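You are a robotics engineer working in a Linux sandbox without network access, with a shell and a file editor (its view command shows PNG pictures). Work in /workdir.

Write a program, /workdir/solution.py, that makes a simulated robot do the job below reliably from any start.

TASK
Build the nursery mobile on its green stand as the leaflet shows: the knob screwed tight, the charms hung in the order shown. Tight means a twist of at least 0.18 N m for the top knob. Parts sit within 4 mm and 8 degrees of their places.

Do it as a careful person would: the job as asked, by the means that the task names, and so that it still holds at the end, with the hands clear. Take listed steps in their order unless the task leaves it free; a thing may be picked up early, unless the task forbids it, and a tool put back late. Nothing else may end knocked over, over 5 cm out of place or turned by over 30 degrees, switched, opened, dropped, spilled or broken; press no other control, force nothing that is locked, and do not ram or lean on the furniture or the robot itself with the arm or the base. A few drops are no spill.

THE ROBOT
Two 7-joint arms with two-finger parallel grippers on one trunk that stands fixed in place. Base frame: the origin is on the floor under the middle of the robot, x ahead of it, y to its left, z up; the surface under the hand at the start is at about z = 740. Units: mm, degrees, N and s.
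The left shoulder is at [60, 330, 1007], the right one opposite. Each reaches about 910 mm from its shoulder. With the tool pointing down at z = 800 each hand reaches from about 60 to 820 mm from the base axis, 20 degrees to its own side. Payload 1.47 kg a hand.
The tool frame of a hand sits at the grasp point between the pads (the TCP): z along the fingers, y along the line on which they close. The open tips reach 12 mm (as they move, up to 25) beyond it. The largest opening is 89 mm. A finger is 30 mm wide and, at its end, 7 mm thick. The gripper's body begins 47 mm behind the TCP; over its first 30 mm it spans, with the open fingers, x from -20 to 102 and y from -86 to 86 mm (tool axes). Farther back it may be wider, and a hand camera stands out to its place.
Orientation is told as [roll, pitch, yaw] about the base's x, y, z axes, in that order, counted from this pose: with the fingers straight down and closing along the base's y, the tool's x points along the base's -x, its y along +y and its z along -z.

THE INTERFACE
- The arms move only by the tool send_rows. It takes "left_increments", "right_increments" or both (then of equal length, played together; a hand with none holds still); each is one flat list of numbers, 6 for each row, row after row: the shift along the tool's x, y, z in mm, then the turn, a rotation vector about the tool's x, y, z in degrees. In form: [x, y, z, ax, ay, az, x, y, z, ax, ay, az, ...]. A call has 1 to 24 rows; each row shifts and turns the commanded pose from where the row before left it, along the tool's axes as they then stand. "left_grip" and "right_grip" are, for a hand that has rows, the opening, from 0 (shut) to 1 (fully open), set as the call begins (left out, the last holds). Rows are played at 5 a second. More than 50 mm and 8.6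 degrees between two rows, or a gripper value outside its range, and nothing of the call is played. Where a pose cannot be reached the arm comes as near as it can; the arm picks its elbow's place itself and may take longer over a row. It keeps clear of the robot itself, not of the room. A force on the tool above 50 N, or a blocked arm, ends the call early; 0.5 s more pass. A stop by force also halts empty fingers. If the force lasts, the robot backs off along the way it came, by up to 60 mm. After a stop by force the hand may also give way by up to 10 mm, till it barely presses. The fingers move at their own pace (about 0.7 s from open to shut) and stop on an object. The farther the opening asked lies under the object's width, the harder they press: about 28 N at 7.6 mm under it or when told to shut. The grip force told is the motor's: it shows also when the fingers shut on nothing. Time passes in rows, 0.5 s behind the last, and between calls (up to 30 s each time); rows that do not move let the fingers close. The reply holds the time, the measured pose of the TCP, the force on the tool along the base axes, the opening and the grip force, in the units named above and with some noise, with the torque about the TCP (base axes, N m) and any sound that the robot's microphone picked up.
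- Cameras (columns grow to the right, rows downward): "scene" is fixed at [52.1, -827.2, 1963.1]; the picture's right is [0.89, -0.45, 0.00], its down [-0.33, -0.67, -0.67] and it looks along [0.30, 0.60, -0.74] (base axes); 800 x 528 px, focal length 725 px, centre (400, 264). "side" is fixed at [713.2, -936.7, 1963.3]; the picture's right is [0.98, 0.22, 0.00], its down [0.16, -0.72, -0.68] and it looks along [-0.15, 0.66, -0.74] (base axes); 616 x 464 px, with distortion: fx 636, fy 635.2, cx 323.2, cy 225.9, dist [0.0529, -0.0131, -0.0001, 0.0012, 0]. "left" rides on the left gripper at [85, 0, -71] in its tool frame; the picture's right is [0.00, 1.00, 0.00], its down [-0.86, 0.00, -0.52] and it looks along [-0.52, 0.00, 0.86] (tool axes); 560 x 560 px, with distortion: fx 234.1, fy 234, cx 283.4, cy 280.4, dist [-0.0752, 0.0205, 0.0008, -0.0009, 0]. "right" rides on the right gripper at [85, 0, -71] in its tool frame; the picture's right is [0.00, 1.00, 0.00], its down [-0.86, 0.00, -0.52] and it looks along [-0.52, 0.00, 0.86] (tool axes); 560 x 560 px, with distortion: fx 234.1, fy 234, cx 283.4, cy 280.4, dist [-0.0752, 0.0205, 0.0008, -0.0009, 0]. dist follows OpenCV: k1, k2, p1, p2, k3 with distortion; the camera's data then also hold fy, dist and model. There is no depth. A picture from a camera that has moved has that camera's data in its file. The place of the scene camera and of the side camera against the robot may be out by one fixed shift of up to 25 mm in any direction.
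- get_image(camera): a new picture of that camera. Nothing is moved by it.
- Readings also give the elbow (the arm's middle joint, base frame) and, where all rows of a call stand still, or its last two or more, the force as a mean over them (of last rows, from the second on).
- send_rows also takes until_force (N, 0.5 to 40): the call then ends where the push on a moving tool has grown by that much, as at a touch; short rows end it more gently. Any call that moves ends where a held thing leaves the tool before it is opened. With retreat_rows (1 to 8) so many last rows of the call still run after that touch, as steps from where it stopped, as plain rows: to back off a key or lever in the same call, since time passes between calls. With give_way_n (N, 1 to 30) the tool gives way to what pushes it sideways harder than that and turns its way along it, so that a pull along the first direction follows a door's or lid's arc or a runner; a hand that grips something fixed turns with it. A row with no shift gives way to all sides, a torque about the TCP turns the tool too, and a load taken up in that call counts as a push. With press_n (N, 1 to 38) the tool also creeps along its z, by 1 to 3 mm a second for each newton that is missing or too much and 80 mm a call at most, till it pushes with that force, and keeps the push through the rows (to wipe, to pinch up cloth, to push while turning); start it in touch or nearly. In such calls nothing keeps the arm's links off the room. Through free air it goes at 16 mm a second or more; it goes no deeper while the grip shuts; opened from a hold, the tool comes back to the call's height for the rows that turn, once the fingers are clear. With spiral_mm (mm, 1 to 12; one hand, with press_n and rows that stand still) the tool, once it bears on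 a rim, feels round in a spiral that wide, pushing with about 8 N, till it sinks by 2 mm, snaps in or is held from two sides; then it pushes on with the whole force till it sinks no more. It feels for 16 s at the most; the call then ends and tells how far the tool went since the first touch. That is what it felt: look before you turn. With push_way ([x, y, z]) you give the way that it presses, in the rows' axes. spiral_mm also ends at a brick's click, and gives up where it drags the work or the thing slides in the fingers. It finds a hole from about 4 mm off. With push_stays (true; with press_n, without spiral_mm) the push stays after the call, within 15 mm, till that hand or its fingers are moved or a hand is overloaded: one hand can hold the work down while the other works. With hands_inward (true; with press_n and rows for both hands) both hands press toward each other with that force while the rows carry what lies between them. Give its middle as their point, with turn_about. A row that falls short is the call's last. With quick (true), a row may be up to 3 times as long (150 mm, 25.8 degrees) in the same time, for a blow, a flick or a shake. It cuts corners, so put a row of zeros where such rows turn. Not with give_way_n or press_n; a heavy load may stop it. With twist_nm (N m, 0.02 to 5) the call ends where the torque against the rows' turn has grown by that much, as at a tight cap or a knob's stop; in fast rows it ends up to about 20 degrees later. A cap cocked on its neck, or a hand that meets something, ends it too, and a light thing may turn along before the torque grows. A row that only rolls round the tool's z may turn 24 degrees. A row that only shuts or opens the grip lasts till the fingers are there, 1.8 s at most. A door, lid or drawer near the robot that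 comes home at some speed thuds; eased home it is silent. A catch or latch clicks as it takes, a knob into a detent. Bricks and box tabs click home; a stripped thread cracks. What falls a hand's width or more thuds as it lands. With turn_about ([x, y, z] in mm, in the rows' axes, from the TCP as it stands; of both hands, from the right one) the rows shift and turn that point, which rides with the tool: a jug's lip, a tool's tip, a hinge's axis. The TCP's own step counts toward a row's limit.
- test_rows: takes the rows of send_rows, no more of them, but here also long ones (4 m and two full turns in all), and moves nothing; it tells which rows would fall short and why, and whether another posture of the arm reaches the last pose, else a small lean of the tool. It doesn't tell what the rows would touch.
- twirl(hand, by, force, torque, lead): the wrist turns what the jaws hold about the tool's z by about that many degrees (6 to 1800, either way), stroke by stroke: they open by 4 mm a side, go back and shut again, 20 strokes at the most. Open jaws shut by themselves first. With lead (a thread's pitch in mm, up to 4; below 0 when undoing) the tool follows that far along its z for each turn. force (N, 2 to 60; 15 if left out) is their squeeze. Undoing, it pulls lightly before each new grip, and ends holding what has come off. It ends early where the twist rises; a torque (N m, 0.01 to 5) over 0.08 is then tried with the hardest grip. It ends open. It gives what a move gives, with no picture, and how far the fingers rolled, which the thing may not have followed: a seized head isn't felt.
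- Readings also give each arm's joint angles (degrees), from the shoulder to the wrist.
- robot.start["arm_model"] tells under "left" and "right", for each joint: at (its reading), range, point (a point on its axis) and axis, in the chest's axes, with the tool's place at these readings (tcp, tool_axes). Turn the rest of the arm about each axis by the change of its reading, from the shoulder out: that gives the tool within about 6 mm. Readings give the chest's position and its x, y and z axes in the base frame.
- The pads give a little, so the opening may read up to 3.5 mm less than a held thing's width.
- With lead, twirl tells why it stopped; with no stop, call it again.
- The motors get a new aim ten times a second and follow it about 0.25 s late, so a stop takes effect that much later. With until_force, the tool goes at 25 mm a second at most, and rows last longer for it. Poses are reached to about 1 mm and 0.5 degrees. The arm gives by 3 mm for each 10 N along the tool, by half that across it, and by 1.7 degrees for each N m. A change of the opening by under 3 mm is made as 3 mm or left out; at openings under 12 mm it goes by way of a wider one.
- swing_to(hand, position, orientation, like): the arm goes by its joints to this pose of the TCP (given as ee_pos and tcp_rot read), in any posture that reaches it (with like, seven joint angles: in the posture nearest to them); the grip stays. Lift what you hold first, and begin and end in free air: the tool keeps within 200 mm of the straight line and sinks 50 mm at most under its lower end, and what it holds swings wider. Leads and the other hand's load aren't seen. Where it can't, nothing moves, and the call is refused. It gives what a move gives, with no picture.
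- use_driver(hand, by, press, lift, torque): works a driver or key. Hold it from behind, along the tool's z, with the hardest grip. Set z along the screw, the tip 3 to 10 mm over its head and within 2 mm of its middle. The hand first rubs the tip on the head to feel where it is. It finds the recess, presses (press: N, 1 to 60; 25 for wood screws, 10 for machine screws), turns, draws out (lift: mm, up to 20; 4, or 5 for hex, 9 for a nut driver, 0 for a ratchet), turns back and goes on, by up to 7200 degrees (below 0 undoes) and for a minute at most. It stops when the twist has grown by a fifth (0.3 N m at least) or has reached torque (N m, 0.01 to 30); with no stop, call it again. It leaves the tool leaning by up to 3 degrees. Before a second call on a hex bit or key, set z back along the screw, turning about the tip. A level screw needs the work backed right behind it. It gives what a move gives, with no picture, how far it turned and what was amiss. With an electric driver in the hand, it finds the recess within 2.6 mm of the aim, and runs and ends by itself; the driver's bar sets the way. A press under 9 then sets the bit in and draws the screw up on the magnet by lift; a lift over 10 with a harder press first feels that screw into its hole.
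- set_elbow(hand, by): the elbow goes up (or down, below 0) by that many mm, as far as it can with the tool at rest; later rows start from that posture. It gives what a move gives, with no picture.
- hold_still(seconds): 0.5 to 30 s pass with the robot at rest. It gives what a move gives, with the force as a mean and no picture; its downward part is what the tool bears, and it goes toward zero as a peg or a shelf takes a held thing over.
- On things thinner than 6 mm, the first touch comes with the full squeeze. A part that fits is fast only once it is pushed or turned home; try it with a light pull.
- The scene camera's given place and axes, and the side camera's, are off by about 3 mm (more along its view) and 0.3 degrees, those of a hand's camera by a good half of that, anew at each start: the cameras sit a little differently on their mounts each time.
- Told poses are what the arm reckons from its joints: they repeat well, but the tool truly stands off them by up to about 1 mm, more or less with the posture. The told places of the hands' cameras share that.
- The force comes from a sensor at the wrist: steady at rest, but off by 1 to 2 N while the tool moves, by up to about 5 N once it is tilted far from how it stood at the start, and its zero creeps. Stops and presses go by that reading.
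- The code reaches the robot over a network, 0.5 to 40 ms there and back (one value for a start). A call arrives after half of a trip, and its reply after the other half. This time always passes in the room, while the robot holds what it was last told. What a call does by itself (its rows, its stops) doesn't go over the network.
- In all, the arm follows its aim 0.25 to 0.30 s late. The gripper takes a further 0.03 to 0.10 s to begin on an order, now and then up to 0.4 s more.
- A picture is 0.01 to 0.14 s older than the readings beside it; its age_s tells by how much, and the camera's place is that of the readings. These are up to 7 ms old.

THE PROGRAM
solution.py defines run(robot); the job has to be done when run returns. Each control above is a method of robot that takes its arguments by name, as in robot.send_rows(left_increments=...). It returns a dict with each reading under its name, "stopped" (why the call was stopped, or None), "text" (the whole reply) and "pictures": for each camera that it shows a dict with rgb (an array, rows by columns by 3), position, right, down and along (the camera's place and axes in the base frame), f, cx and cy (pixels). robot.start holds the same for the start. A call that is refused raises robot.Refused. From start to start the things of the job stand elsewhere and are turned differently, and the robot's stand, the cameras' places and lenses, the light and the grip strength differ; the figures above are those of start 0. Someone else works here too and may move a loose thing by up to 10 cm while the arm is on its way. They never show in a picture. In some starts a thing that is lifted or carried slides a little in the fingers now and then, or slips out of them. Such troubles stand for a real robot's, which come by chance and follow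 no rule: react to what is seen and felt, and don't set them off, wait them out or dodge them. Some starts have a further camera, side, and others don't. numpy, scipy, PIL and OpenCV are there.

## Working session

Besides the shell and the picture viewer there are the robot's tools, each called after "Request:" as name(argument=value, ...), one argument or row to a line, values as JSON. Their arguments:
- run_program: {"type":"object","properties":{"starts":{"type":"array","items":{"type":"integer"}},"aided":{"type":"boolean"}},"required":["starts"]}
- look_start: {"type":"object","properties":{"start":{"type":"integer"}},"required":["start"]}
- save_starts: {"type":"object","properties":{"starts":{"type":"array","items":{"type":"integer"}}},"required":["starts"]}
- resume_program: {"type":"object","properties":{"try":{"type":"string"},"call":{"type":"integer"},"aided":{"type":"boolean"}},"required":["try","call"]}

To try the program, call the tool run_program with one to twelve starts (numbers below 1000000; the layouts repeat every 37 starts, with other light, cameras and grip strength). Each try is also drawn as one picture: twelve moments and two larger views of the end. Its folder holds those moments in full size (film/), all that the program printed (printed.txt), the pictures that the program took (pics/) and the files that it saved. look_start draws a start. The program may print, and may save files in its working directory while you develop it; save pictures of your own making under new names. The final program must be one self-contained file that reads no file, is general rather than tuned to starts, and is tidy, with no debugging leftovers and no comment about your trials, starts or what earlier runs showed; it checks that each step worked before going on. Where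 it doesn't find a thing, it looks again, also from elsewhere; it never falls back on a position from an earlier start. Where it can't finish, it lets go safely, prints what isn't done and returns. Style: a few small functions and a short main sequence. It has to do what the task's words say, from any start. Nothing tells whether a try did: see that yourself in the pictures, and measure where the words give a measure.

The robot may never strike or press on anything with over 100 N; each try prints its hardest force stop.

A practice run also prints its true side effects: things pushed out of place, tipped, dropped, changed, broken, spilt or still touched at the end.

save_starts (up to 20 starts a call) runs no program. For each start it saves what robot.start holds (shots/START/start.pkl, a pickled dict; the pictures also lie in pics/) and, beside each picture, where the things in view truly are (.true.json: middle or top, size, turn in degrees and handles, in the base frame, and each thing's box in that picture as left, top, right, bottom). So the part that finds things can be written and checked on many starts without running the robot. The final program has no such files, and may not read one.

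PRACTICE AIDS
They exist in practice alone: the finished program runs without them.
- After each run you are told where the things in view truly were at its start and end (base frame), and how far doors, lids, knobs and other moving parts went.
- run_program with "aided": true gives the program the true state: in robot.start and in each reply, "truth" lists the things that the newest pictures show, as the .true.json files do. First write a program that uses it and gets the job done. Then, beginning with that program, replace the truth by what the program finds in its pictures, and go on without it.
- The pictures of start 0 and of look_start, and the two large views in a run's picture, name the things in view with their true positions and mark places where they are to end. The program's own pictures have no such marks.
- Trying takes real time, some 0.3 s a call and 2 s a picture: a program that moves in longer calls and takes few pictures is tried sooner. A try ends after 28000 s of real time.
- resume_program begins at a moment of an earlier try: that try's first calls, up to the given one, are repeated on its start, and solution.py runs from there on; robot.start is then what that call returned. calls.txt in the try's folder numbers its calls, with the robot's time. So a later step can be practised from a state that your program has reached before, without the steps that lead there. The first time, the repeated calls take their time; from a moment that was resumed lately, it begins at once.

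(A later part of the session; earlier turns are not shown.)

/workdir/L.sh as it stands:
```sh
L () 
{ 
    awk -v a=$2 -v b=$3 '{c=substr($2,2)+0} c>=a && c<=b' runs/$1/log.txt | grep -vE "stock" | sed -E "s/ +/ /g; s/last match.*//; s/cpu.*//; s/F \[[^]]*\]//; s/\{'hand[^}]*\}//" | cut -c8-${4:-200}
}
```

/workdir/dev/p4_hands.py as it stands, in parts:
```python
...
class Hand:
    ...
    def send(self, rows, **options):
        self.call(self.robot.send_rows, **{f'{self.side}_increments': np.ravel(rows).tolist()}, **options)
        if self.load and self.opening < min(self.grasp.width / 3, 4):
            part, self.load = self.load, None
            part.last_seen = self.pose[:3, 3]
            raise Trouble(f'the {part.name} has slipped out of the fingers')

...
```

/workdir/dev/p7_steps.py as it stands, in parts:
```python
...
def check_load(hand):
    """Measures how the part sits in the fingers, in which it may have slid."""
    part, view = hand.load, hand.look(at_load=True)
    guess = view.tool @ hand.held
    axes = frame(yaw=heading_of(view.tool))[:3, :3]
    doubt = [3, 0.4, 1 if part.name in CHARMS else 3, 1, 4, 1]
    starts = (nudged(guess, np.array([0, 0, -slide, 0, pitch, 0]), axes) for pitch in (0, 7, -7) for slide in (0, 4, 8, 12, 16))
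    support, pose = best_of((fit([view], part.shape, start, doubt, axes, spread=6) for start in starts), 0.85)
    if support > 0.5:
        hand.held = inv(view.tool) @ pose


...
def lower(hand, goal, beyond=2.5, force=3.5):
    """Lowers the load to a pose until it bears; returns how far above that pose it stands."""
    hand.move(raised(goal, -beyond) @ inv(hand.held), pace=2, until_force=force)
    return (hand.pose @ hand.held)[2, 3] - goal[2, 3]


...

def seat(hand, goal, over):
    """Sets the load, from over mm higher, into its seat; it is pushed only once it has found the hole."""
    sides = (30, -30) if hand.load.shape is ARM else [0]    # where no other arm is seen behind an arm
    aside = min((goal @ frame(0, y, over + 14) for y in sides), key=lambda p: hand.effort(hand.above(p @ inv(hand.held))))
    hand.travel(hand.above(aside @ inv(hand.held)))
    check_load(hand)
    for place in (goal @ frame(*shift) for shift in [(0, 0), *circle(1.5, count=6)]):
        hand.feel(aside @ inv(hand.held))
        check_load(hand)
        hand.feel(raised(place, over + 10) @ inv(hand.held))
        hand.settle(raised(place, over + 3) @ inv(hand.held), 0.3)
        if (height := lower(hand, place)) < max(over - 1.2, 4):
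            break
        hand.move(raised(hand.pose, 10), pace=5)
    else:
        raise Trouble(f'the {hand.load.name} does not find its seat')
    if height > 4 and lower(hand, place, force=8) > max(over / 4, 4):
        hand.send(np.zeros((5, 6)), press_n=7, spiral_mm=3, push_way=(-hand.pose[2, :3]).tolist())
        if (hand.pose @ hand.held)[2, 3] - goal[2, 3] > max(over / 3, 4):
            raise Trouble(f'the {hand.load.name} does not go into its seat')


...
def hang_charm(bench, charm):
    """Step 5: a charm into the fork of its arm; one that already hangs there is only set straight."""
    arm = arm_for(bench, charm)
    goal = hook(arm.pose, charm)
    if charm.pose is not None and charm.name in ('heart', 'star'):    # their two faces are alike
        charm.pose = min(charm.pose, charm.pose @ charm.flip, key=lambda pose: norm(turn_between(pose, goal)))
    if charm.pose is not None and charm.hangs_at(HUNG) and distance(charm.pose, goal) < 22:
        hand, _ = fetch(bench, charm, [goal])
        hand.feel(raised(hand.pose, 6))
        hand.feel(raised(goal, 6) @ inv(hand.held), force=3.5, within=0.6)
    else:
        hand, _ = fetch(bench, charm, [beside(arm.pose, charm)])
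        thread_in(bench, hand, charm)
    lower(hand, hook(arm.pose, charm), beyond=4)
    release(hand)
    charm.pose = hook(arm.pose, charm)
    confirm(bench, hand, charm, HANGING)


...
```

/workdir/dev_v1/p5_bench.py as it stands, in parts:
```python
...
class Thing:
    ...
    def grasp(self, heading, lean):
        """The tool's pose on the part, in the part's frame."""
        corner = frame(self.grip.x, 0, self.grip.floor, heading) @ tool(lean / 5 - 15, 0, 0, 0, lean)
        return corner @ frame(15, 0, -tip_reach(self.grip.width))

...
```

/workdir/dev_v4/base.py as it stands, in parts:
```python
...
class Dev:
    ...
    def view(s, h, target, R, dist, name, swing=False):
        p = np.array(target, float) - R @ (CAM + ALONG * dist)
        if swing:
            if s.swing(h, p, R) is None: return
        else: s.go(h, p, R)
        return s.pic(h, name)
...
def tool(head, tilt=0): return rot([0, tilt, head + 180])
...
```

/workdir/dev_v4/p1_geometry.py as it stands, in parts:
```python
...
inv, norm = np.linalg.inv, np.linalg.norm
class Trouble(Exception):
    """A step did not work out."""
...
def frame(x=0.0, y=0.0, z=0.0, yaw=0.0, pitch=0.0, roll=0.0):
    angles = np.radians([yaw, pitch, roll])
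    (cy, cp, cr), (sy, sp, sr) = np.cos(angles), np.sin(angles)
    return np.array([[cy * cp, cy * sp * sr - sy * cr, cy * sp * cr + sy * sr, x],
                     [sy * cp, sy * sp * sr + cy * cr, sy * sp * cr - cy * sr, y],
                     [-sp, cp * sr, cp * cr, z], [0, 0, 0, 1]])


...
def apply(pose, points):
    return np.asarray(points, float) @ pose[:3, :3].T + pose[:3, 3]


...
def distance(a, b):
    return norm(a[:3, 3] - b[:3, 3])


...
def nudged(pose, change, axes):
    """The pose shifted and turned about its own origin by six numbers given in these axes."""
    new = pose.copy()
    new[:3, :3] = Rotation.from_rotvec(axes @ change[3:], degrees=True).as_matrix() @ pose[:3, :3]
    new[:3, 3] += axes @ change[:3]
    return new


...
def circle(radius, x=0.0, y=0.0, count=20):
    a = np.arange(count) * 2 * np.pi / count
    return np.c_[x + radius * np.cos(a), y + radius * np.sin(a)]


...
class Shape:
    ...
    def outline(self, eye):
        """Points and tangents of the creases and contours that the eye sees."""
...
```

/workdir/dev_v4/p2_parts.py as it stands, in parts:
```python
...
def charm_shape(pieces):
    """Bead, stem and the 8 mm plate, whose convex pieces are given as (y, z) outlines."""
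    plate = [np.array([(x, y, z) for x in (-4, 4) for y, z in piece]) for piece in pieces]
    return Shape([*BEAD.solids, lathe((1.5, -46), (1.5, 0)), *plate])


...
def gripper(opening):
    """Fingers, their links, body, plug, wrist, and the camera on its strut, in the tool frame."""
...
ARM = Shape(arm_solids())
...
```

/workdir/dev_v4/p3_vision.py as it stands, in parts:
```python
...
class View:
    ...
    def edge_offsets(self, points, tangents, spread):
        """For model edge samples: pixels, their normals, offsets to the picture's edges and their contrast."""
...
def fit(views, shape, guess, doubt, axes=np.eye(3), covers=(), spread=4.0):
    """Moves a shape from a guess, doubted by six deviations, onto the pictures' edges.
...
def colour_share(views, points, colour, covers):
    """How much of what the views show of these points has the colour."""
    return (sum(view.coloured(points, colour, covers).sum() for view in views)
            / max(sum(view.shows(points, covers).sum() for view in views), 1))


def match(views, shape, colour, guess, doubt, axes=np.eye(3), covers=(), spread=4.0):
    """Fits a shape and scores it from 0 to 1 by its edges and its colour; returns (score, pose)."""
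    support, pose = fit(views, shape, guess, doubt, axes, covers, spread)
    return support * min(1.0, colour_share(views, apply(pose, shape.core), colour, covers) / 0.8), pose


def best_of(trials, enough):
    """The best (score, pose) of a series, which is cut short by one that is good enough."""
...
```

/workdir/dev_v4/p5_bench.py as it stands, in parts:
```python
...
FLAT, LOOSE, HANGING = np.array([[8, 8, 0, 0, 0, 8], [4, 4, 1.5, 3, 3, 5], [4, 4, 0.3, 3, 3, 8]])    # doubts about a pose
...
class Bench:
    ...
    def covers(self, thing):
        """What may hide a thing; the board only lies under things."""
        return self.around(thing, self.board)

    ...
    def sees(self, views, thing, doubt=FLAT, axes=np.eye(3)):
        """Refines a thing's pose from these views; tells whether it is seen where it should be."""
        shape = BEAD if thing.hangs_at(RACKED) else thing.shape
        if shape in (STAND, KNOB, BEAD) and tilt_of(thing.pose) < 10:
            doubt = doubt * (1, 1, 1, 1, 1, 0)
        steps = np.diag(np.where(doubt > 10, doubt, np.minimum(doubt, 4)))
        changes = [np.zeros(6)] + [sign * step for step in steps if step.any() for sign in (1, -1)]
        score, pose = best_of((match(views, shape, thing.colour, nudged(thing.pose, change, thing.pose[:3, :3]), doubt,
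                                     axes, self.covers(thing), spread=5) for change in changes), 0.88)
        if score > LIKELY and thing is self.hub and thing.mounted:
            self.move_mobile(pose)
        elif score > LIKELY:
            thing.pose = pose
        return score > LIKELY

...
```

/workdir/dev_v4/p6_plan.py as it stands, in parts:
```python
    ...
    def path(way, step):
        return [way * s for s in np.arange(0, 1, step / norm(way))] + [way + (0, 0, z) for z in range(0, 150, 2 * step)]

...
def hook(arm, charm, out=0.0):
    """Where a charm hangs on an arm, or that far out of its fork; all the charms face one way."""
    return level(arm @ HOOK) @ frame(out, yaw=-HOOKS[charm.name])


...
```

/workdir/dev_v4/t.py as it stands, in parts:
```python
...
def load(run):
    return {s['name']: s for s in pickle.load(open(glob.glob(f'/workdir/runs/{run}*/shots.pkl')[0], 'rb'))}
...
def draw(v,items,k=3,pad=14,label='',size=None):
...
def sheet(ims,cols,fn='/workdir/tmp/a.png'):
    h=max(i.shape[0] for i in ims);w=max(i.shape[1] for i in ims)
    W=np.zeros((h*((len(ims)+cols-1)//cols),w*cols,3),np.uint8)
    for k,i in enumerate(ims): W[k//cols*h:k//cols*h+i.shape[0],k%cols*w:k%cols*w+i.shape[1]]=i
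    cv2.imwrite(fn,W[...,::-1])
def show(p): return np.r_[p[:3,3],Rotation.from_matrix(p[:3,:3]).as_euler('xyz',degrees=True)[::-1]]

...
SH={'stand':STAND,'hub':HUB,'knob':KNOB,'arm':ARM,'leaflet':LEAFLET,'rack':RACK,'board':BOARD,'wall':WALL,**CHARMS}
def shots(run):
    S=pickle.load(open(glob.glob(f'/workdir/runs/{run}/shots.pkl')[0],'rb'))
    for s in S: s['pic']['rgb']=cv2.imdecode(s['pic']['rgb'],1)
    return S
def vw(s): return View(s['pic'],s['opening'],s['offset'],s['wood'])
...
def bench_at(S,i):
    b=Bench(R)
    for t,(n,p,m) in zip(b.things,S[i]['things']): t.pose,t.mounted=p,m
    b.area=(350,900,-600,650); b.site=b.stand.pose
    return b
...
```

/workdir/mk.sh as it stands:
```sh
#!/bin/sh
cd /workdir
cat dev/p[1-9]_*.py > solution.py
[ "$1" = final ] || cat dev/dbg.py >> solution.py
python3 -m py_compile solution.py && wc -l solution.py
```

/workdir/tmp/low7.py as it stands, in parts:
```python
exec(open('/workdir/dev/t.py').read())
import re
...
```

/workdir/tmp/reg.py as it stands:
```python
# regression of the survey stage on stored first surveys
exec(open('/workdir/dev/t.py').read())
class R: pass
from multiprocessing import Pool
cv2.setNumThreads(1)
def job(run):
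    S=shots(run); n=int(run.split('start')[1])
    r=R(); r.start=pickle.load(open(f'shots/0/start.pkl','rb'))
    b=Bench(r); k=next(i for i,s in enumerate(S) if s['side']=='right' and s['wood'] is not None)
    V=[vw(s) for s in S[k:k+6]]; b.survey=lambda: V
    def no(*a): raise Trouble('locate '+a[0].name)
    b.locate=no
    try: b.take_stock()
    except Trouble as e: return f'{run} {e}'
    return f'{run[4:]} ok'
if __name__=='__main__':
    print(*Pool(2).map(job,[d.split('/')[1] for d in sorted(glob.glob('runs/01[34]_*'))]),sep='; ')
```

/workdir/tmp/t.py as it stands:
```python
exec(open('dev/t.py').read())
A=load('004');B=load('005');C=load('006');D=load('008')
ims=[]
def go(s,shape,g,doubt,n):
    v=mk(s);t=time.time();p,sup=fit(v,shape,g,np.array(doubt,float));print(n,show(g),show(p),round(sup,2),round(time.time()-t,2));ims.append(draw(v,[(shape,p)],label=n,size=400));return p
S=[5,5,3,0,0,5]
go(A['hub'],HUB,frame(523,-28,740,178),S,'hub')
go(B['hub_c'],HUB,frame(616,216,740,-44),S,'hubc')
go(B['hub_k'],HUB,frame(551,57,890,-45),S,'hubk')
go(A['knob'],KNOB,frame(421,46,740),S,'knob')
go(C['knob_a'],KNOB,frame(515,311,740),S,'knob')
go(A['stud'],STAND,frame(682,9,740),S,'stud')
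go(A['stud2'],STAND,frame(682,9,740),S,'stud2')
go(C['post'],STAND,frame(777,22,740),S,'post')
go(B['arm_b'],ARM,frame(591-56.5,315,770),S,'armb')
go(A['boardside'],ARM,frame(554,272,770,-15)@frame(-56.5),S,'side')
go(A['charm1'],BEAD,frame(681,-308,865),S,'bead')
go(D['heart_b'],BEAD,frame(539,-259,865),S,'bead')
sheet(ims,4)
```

```bash
cd /workdir && python3 - <<'E'
import sys; sys.path.insert(0,'dev'); from ed import sub
sub('p7','''    """Measures how the part sits in the fingers, in which it may have slid."""''','''    """Measures how the part sits in the fingers; returns how far it has slid in them."""''')
sub('p7','''    support, pose = best_of((fit([view], part.shape, start, doubt, axes, spread=6) for start in starts), 0.85)
    if support > 0.5:
        hand.held = inv(view.tool) @ pose
''','''    fits = (fit([view], part.shape, start, doubt, axes, spread=6) for start in starts)
    score, pose = best_of(((support - distance(pose, guess) / 60, pose) for support, pose in fits), 0.85)
    if score > 0.45:
        hand.held = inv(view.tool) @ pose
    return norm(apply(view.tool @ hand.held - guess, part.shape.skin), axis=1).max()
''')
sub('p7','''def seat(hand, goal, over):''','''def push_home(hand, goal, over):
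    """Eases a load that has stuck on its way into its seat."""
    if lower(hand, goal, force=8) > max(over / 4, 4):
        hand.send(np.zeros((5, 6)), press_n=7, spiral_mm=3, push_way=(-hand.pose[2, :3]).tolist())
    if hand.load.shape is ARM and check_load(hand) > 9:
        hand.grasp = hand.grasp._replace(proper=False, exact=False)
        raise Trouble('the arm has turned in the fingers')
    if (hand.pose @ hand.held)[2, 3] - goal[2, 3] > max(over / 3, 4):
        raise Trouble(f'the {hand.load.name} does not go into its seat')


def seat(hand, goal, over):''')
sub('p7','''< max(over - 1.2, 4):''','''< max(over - 2.2, 4):''')
sub('p7','''    if height > 4 and lower(hand, place, force=8) > max(over / 4, 4):
        hand.send(np.zeros((5, 6)), press_n=7, spiral_mm=3, push_way=(-hand.pose[2, :3]).tolist())
        if (hand.pose @ hand.held)[2, 3] - goal[2, 3] > max(over / 3, 4):
            raise Trouble(f'the {hand.load.name} does not go into its seat')
''','''    if height > 4:
        push_home(hand, place, over)
''')
sub('p7','''hook(arm.pose, charm), beyond=4)''','''hook(arm.pose, charm), beyond=6)''')
E
. ./L.sh; L 036_start88 370 470 150 | grep -vE "swing|set_elbow"; L 036_start94 400 440 150 | grep -vE "swing|set_elbow"
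```

```text
c374 grip right w 15.5 of 16 at [ 739.8 -370.5 898.4 16.9 -24.8 -179.9] exact
c381 refit #58 hub score 0.95 [534.4 -19.9 890. 6. -0. -0. ] d [-0.8 -0.2 -0. 0.4 -0. -0. ]
c381 refit #58 arm score 0.97 [532.6 -1.9 912. 96.3 -0. 0. ] d [ 0.2 -0. 0. 0.3 -0. 0. ]
c385 load #59 moon w 15.5 sup 0.76 d [-0.1 0.1 -0.2 1. -0.7 1.6]
c386 send_rows right {'until_force': 6.0} [512.7 127.7 970.1]  w 0.0 J [ 31 24 24 92 -35 54 64] stopped in row 4 (right hand): the held thing l
c386 SOUND ['heard: thud']
c386 TROUBLE #59 ('the moon has slipped out of the fingers',) ['thread_in', 'feel', 'move', 'send'] 
c416 search moon 6 views 0.72 [470. 268. 752.]
c428 search moon 4 views 0.76 [470. 267. 748.]
c428 LOCATE #69 moon [469.8 267. 747.9 38.6 85.1 -82.2]
c428 plan moon [469.8 267. 747.9 38.6 85.1 -82.2] left PINCH lean 15 twist -38 
c434 refit #70 moon score 0.63 [470.2 268.3 747.9 37.7 85.1 -82.2] d [ 0.1 -0.9 0.9 -0. 0.1 0.8]
c439 grip left w 2.7 of 3 at [483.4 246.1 770.8 -60. 15.1 179.9] exact
c440 HANDOVER left begins
c453 refit #72 moon score 0.32 [ 570.1 -3.6 1060.4 -48.6 61.4 47.7] d [ 7.2 0.6 -3.3 -4.4 6.8 -1.1]
c453 TROUBLE #72 ('the moon is not where it should be',) ['hang_charm', 'fetch', 'hand_over', 'sight'] 
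c458 send_rows left {} [ 539.5 419.3 1099.7]  w 0.0 J [ -4 2 -6 93 0 85 -11] stopped in row 3 (left hand): the held thing left the tool; the co
c458 SOUND ['heard: thud']
c458 TROUBLE #72 ('the moon has slipped out of the fingers',) ['park', 'travel', 'move', 'send'] 
c402 search cloud 6 views 0.87 [630. 187. 751.]
c415 search cloud 4 views 0.86 [630. 187. 749.] 0.30 [676. 211. 823.]
c415 LOCATE #68 cloud [630. 186.7 747.9 -32.7 -88.1 37.7]
c415 plan cloud [630. 186.7 747.9 -32.7 -88.1 37.7] left PINCH lean 55 twist -75 
c424 refit #69 cloud score 0.84 [630. 187.7 751.9 -33.5 -88.1 37.7] d [ 4. 1.1 -0. -0. -0. -0.8]
c429 send_rows left {'left_grip': 0.0} [692.5 203.1 778. ]  w 0.0 J [ -29 48 38 105 78 21 -135] stopped in row 1 (left hand): the held thing le
c429 OPENINGS 0.0 33.6
c429 TROUBLE #69 ('the fingers did not close on the cloud',) ['fetch', 'take', 'pick', 'close_on'] 
```

```bash
cd /workdir && python3 - <<'E'
import sys; sys.path.insert(0,'dev'); from ed import sub
sub('p5','''nudged(thing.pose, change, thing.pose[:3, :3]), doubt,
                                     axes, self.covers(thing), spread=5) for change in changes), 0.88)''','''nudged(thing.pose, change, axes), doubt, axes,
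                                     self.covers(thing), spread=5) for change in changes), 0.88)''')
exec(open('/workdir/dev/t.py').read())
S=shots('036_start88'); v=[vw(S[i]) for i in (70,71,72)]
p=v[1].tool@S[71]['held']
q=[x for x in S[70]['things'] if x[0]=='moon'][0][1]
sheet([draw(v[0],[(SH['moon'],q)],size=330,pad=30)]+[draw(x,[(SH['moon'],p)],size=330,pad=50) for x in v[1:]],3)
E
. ./L.sh; L 036_start88 470 560 150 | grep -vE "swing|set_elbow"
```

```text
c488 search moon 6 views 0.78 [495. 356. 750.] 0.38 [512. 415. 763.]
c500 search moon 4 views 0.73 [494. 356. 748.] 0.21 [504. 429. 756.]
c500 LOCATE #82 moon [493.7 356.1 747.9 180. 84.2 -86.3]
c500 plan moon [493.7 356.1 747.9 180. 84.2 -86.3] left PINCH lean 15 twist 66 
c507 refit #83 moon score 0.72 [ 494. 356.4 747.9 -172.6 88.1 -78.3] d [-0. 0.3 -0.3 4. 0. 0.5]
c515 grip left w 2.7 of 3 at [494.1 382.5 770.3 84.7 14.6 175.9] exact
c516 HANDOVER left begins
c528 refit #85 moon score 0.50 [ 567.4 -4.4 1068.6 -52.1 50.8 47. ] d [ 0.6 0.7 0.8 1.7 -1.6 1.3]
c532 grip right w 15.5 of 16 at [ 557.5 -31. 1085.6 -66.3 39.6 -143. ] exact
c538 HANDOVER left done
c542 refit #86 hub score 0.98 [534.1 -20. 890. 5.7 0. -0. ] d [ 1. 3.2 -0. -2.7 0. -0. ]
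c542 refit #86 arm score 0.92 [532.5 -1.9 912. 96.1 -0. 0. ] d [ 0.2 -0.2 0. 0.4 -0. 0. ]
c546 load #87 moon w 15.5 sup 0.69 d [ 0.7 -0.5 0.1 0. 0.5 -0. ]
c550 send_rows right {'until_force': 3.5} [517. 99.3 955.3]  w 15.5 J [ 27 24 23 93 -24 55 53] stopped in row 10 (right hand): the force on the
c550 lower 2.6
c554 refit #88 moon score 0.92 [521.1 99.7 919.9 3.8 -1. 0.8] d [-0.5 0.3 -0.1 -2.3 -1. 0.8]
c554 plan cloud [ 683.9 -179.5 865. 17.3 0. 0. ] right proper lean 25 twist 5 
c557 refit #89 cloud score 1.00 [ 686.3 -179.8 865. 17.3 0. 0. ] d [ 2.2 -1. -0. 0. 0. -0. ]
c560 refit #90 cloud score 1.00 [ 685.8 -179.2 865. 17.3 0. 0. ] d [-0.3 0.7 0. 0. -0. 0. ]
```

View /workdir/tmp/a.png

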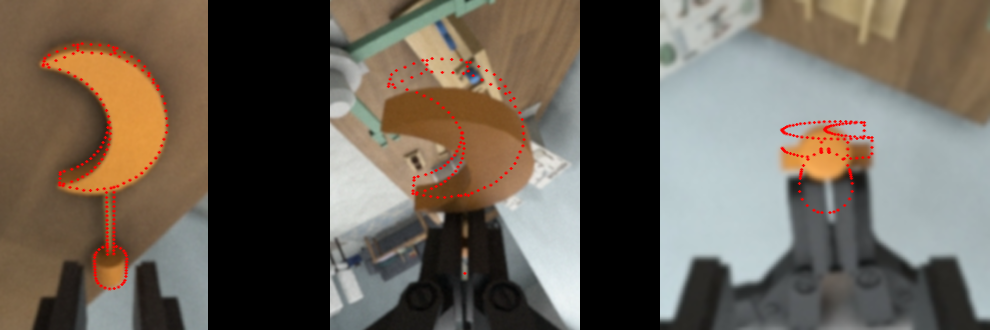

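```bash
cd /workdir && cat > tmp/moon.py <<'E'
exec(open('/workdir/dev/t.py').read())
S=shots('036_start88'); ims=[]
for ids in ((66,67,68,69,70),(79,80,81,82,83)):
    V=[vw(S[i]) for i in ids]; q=[x for x in S[ids[-1]]['things'] if x[0]=='moon'][0][1]
    s,p=fit(V,SH['moon'],q,[3,3,3,5,5,5]); print(s,show(p))
    s,p=fit(V[-1:],SH['moon'],p,[3,3,3,2,2,5]); print(s,show(p))
    ims.append(draw(V[-1],[(SH['moon'],p)],size=560,pad=12))
V=[vw(S[i]) for i in (84,85)]; p=V[0].tool@S[84]['held']
V[0].near.append((gripper(38),V[1].tool)); V[1].near.append((gripper(3),V[0].tool))
s,p=fit(V,SH['moon'],p,[3,3,3,5,5,5]); print(s,colour_share(V,apply(p,SH['moon'].core),'moon',()))
ims+=[draw(v,[(SH['moon'],p)],size=300,pad=12) for v in V]
sheet(ims,4)
E
python3 tmp/moon.py
```

```text
0.7660256410256411 [470.11 267.53 747.64  24.65  86.6  -95.69]
0.6574585635359116 [ 471.06  266.59  748.8    11.03   85.99 -109.15]
0.6937697993664202 [ 493.87  356.11  747.69 -178.76   86.41  -84.67]
0.7071823204419889 [494.03 356.78 748.19 179.35  86.36 -86.44]
0.5084033613445378 0.9811320754716981
```

View /workdir/tmp/a.png

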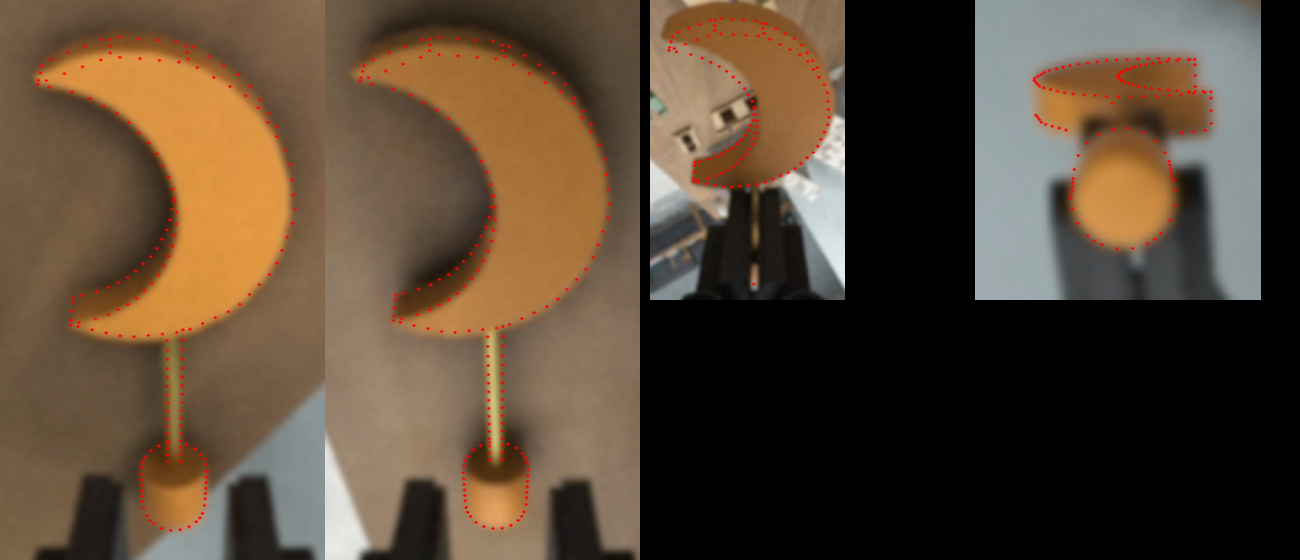

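```bash
cd /workdir && cat > tmp/moon2.py <<'E'
exec(open('/workdir/dev/t.py').read())
S=shots('036_start88'); D=[]
for ids in ((66,67,68,69,70),(79,80,81,82,83)):
    V=[vw(S[i]) for i in ids]; q=[x for x in S[ids[-1]]['things'] if x[0]=='moon'][0][1]
    p=fit(V,SH['moon'],q,[3,3,3,5,5,5])[1]
    D+=[[[v],p,[2,2,.7,1,1,2]] for v in V]
V=[vw(S[i]) for i in (84,85)]; p=V[0].tool@S[84]['held']
V[0].near.append((gripper(38),V[1].tool)); V[1].near.append((gripper(3),V[0].tool))
D.append([V,fit(V,SH['moon'],p,[3,3,3,5,5,5])[1],[3,3,3,5,5,5]])
def moon(R,cy,cz,r,iy):
    d=cy-iy; x=(R*R-r*r+d*d)/(2*d); h=np.sqrt(R*R-x*x)
    a,b=np.arctan2(h,-x),np.arctan2(h,d-x)
    t = np.linspace(-1, 1, 13)
    outer = R * np.c_[np.cos(a * t), np.sin(a * t)] + (cy, cz)
    inner = r * np.c_[np.cos(b * t*.99), np.sin(b * t*.99)] + (iy, cz)
    return charm_shape([np.r_[outer[k:k + 2], inner[k:k + 2]] for k in range(12)]),a,b
def score(P):
    sh=moon(*P)[0]; out=[]
    for V,p,d in D:
        s,p=fit(V,sh,p,d,spread=3); w=[]
        for v in V:
            e=v.outline(sh,p,())
            if e: _,_,o,c=v.edge_offsets(apply(p,e[0]),e[1]@p[:3,:3].T,2); w+=list(np.tanh(c/6)/(1+o*o))
        out.append((np.mean(w) if w else 0,s))
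    return np.array(out)
P=np.array([25,-6,-69,21.5,-21.5]); best=score(P); print(best.T)
moves=[*np.eye(5),np.array([1,0,-1,0,0]),np.array([1,-1,-1,0,0]),np.array([0,0,0,1,-1]),np.array([0,1,0,0,1])]
for step in (1,.5,.5):
    for m in moves:
        for sg in (1,-1):
            s=score(P+sg*step*m)
            if s[:,0].mean()>best[:,0].mean(): best,P=s,P+sg*step*m; break
    print(P,best.mean(0),moon(*P)[1:])
print(best.T)
E
time python3 tmp/moon2.py
```

```text
[[0.65 0.66 0.7  0.64 0.57 0.67 0.61 0.61 0.62 0.58 0.45]
 [0.8  0.79 0.88 0.73 0.65 0.84 0.75 0.77 0.83 0.71 0.53]]
[ 26.   -6.  -68.   22.5 -21.5] [0.67 0.83] (np.float64(2.1044528904222033), np.float64(1.4695481609054275))
[ 26.5  -6.  -68.   23.  -22. ] [0.67 0.84] (np.float64(2.1015587724868725), np.float64(1.4581260288548974))
[ 26.5  -6.  -68.   23.5 -22.5] [0.67 0.84] (np.float64(2.074699621790395), np.float64(1.4124957786591779))
[[0.7  0.67 0.76 0.68 0.69 0.71 0.7  0.67 0.66 0.65 0.52]
 [0.84 0.8  0.89 0.85 0.87 0.89 0.82 0.86 0.88 0.86 0.66]]
real	0m13.221s
user	0m18.980s
sys	0m0.167s
```

```bash
cd /workdir && python3 - <<'E'
import sys; sys.path.insert(0,'dev'); from ed import sub
sub('p2','''    outer = 25 * np.c_[np.cos(2.12 * t), np.sin(2.12 * t)] + (-6, -69)
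    inner = 21.5 * np.c_[np.cos(1.46 * t), np.sin(1.46 * t)] + (-21.5, -69)''','''    outer = 26.2 * np.c_[np.cos(2.09 * t), np.sin(2.09 * t)] + (-6, -68)
    inner = 23 * np.c_[np.cos(1.42 * t), np.sin(1.42 * t)] + (-22, -68)''')
E
cat dev/x_fix.py; time python3 tmp/reg.py | tail -8; ./mk.sh
```

```text
_fetch = fetch; _done = set(); _rng = np.random.default_rng()
_P = dict(arm=0.25, knob=0.0, hub=0.0, heart=0.5, moon=0.5, cloud=0.5, star=0.5, stand=0)
def fetch(bench, part, goals):
    hand, goal = _fetch(bench, part, goals)
    if part not in _done:
        _done.add(part)
        if _rng.random() < _P[part.name]:
            p0 = hand.above(hand.pose); p1 = hand.above(goal @ inv(hand.held)); share = _rng.uniform(0, 1)
            if _rng.random() < 0.5 and part is not bench.knob:
                hand.move(hand.pose + max(0, 1.3 * share - 0.3) * (p0 - hand.pose))
            else:
                p = p1.copy() if share > .5 else p0.copy(); p[:2, 3] = p0[:2, 3] + 0.9 * share * (p1 - p0)[:2, 3]
                p[0, 3] = max(p[0, 3], bench.area[0] + 110)
                if part is bench.knob: p = raised(p, 15) @ frame(pitch=_rng.uniform(20, 45))
                hand.travel(p)
            part.last_seen = hand.pose[:3, 3]; hand.load = None; hand.grip(60); hand.grip(0)
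            raise Trouble(f'FIXTURE {part.name} at {part.last_seen.round()}')
    return hand, goal
start0 ok; start1 ok; start2 ok; start3 ok; start4 ok; start5 ok; start6 ok; start7 ok; start10 ok; start11 ok; start12 ok; start14 ok; start15 ok; start16 ok; start17 ok; start18 ok; start19 ok; start7 ok; start8 ok; start9 ok
1775 solution.py
real	4m11.910s
user	8m10.009s
sys	0m4.282s
```

```bash
cd /workdir && . ./L.sh; L 036_start94 430 600 150 | grep -vE "swing|set_elbow|hub|arm" | head -24
```

```text
c463 search cloud 6 views 0.36 [706. 223. 818.]
c477 search cloud 4 views 0.88 [652. 194. 750.]
c477 LOCATE #79 cloud [ 651.8 194. 747.8 -114. 86.8 54.8]
c477 plan cloud [ 651.8 194. 747.8 -114. 86.8 54.8] left PINCH lean 0 twist 23 
c482 refit #80 cloud score 0.67 [ 651.8 194.4 747.8 -113.8 86.8 54.8] d [-0. -0.3 -0. 0. 0. -0.2]
c488 grip left w 2.9 of 3 at [671.9 198.7 767.4 11.2 -0.1 180. ] exact
c489 LAYDOWN cloud [555.6 296.1 747.8 111.2 86.8 54.8]
c497 send_rows left {'until_force': 3.5} [545. 278.1 767.2]  w 2.9 J [ -4 23 10 124 -7 33 -113] stopped in row 4 (left hand): the force on the 
c497 lower -0.2
c515 search cloud 4 views 0.91 [556. 294. 749.]
c515 LOCATE #84 cloud [555.6 293.7 748. -60.5 -86.2 -63.1]
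c515 plan cloud [555.6 293.7 748. -60.5 -86.2 -63.1] right PINCH lean 40 twist 8 
c525 refit #85 cloud score 0.96 [555.8 293.9 748. -60.7 -86.2 -63.1] d [-0. 0. 0.3 -0. 0. -0.2]
c536 grip right w 2.9 of 3 at [ 541.1 271.5 771.9 56. -40.2 -179.7] exact
c537 HANDOVER right begins
c552 refit #87 cloud score 0.88 [ 556.2 4.6 1077.6 -58.1 -29.8 -60. ] d [-0.1 -1.8 3.1 -3.5 0.2 0.2]
c561 grip left w 15.6 of 16 at [ 570.1 36.4 1085.5 -3.8 -41.3 86.8] exact
c568 HANDOVER right done
c576 load #89 cloud w 15.6 sup 0.97 d [-0.4 0. -1.9 -0.3 1.8 -0.2]
c583 send_rows left {'until_force': 3.5} [751.7 95.1 954.3]  w 15.6 J [ 47 37 -29 88 -34 30 73] stopped in row 11 (left hand): the force on the
c583 lower -0.2
c587 refit #90 cloud score 0.85 [763.8 100.1 920. 19.9 0.6 -0.5] d [-0.3 -0.5 -0. 0.1 0.6 -0.5]
c587 plan star [ 530.7 -347.2 865. 2.4 0. 0. ] right proper lean 15 twist 6 
c599 refit #91 star score 1.00 [ 531.4 -346.6 865. 2.4 0. 0. ] d [ 0.7 0.6 -0. -0. 0. -0. ]
```

```bash
cd /workdir && cat > tmp/cl.py <<'E'
exec(open('/workdir/dev/t.py').read())
for n in (88,89,90,92,93,94,95,97):
    S=shots('036_start%d'%n); b=bench_at(S,len(S)-1); V=[vw(s) for s in S[-4:]]; out=[]
    for c in b.charms:
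        out+=[c.name,*['%.2f'%match(V,c.shape,c.colour,c.pose@f,HANGING,covers=b.covers(c))[0] for f in (np.eye(4),c.flip)]]
    print(n,*out)
E
python3 tmp/cl.py; grep -h "cloud score" runs/03[26]*/log.txt | grep -E " 9(19|20)\." | awk '{print $7}' | tr '\n' ' '
```

```text
88 heart 0.90 0.90 moon 0.71 0.42 cloud 0.80 0.78 star 0.81 0.81
89 heart 0.89 0.89 moon 0.83 0.50 cloud 0.72 0.73 star 0.78 0.78
90 heart 0.87 0.87 moon 0.80 0.52 cloud 0.63 0.62 star 0.80 0.79
92 heart 0.92 0.92 moon 0.89 0.52 cloud 0.75 0.76 star 0.86 0.87
93 heart 0.91 0.90 moon 0.77 0.48 cloud 0.80 0.80 star 0.90 0.90
94 heart 0.88 0.89 moon 0.84 0.49 cloud 0.70 0.73 star 0.85 0.86
95 heart 0.83 0.84 moon 0.76 0.52 cloud 0.65 0.60 star 0.77 0.77
97 heart 0.89 0.90 moon 0.73 0.42 cloud 0.70 0.75 star 0.76 0.76
0.70 0.70 0.69 0.63 0.68 0.72 0.81 0.70 0.87 0.82 0.72 0.68 0.73 0.83 0.76 0.66 0.65 0.91 0.80 0.76 0.71 0.73 0.64 0.71 0.84 0.74 0.84 0.79 0.85 0.68 0.74 0.74 0.71 0.65 0.89 0.80 0.80 0.80 0.72 
```

```bash
cd /workdir && cat > tmp/cl2.py <<'E'
exec(open('/workdir/dev/t.py').read())
S=shots('036_start94'); ims=[]; C=SH['cloud']
for i in (69,80,85):
    v=vw(S[i]); q=[x for x in S[i]['things'] if x[0]=='cloud'][0][1]
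    r=[fit([v],C,q@f,[3,3,.5,1,1,5]) for f in (np.eye(4),frame(yaw=180))]; print(i,r[0][0],r[1][0])
    ims.append(draw(v,[(C,r[0][1])],size=330,pad=10))
for run,ids in (('036_start88',(2,3)),('036_start96',(2,3)),('036_start93',(2,3))):
    S=shots(run); q=[x for x in S[12]['things'] if x[0]=='cloud'][0][1]
    for i in ids[1:]:
        v=vw(S[i]); r=[fit([v],C,q@f,[3,3,.5,1,1,2]) for f in (np.eye(4),frame(yaw=180))]; print(i,r[0][0],r[1][0])
        ims.append(draw(v,[(C,r[0][1])],size=330,pad=6))
sheet(ims,3)
E
python3 tmp/cl2.py
```

```text
69 0.7846153846153846 0.7538461538461538
80 0.746031746031746 0.631578947368421
85 0.9821428571428571 0.9821428571428571
3 0.6524064171122995 0.6808510638297872
3 0.6666666666666666 0.6720430107526881
3 0.764367816091954 0.7840909090909091
```

View /workdir/tmp/a.png

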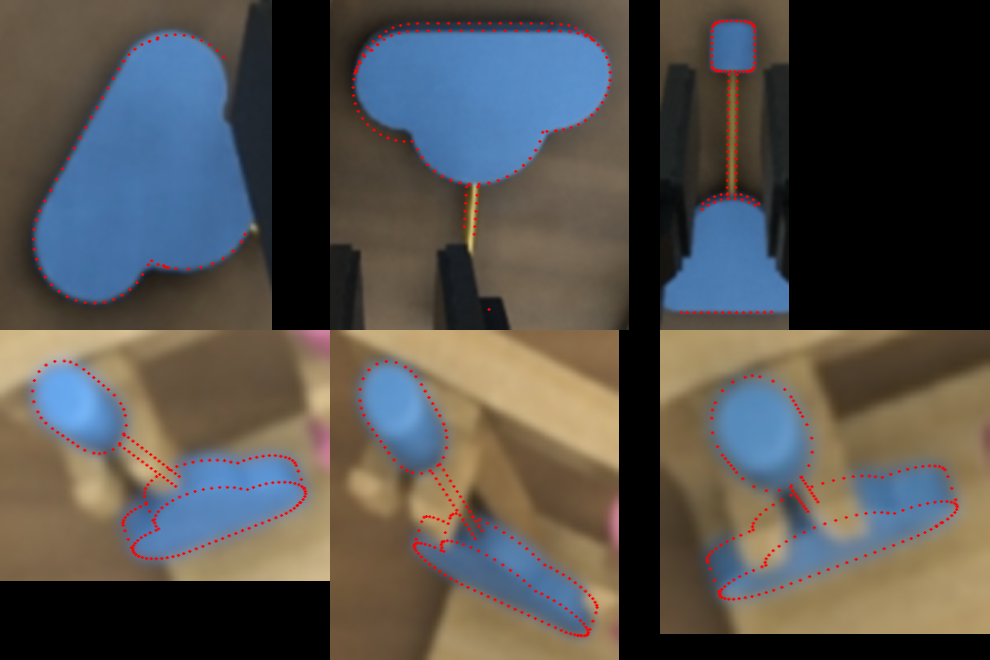

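```bash
cd /workdir && cat > tmp/cl3.py <<'E'
exec(open('/workdir/dev/t.py').read())
S=shots('036_start94'); D=[]
for ids in ((65,66,67,68,69),(76,77,78,79,80),(81,82,83,84,85)):
    V=[vw(S[i]) for i in ids]; q=[x for x in S[ids[-1]]['things'] if x[0]=='cloud'][0][1]
    p=fit(V,SH['cloud'],q,[3,3,3,5,5,5])[1]
    D+=[[[v],p,[2,2,.7,1,1,2]] for v in V]
def cloud(R,cz,r,y,z): return charm_shape([circle(R,0,cz),np.r_[circle(r,y,z),circle(r,-y,z)]])
def score(P):
    sh=cloud(*P); out=[]
    for V,p,d in D:
        s,p=fit(V,sh,p,d,spread=3); w=[]
        for v in V:
            e=v.outline(sh,p,())
            if e: _,_,o,c=v.edge_offsets(apply(p,e[0]),e[1]@p[:3,:3].T,2); w+=list(np.tanh(c/6)/(1+o*o))
        out.append((np.mean(w) if w else 0,s))
    return np.array(out)
P=np.array([16,-61,12,18,-72.]); best=score(P); print(best.T)
moves=[*np.eye(5),np.array([1,-1,0,0,0]),np.array([0,0,1,-1,1]),np.array([0,0,1,0,1]),np.array([0,1,0,0,1])]
for step in (1,.5,.5):
    for m in moves:
        for sg in (1,-1):
            s=score(P+sg*step*m)
            if s[:,0].mean()>best[:,0].mean(): best,P=s,P+sg*step*m; break
    print(P,best.mean(0))
print(best.T)
E
time python3 tmp/cl3.py
```

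```text
[[0.88 0.86 0.65 0.88 0.91 0.85 0.86 0.85 0.88 0.79 0.87 0.84 0.89 0.87 0.85]
 [0.95 0.91 0.73 0.94 0.93 0.89 0.93 0.93 0.9  0.89 0.92 0.89 0.97 0.94 0.99]]
[ 17. -61.  12.  18. -71.] [0.86 0.92]
[ 17.  -61.5  12.   17.5 -71.5] [0.86 0.93]
[ 17.  -61.5  12.   17.5 -71. ] [0.87 0.93]
[[0.9  0.87 0.66 0.89 0.95 0.87 0.87 0.87 0.89 0.82 0.88 0.88 0.9  0.88 0.86]
 [0.98 0.9  0.75 0.95 1.   0.95 0.94 0.95 0.94 0.91 0.91 0.92 0.97 0.94 0.98]]
real	0m13.323s
user	0m19.360s
sys	0m0.209s
```

```bash
cd /workdir && python3 - <<'E'
import sys; sys.path.insert(0,'dev'); from ed import sub
sub('p2','''charm_shape([circle(16, 0, -61), circle(13, -17, -70),
                                np.r_[circle(12, 18, -72), circle(12, -16, -72)]]),''','''charm_shape([circle(17, 0, -61.5), np.r_[circle(12, 17.5, -71), circle(12, -17.5, -71)]]),''')
sub('p7','''charm.name in ('heart', 'star'):    # their two faces are alike''','''charm.name != 'moon':    # the others' two faces are alike''')
E
./mk.sh
```

```text
1774 solution.py
```

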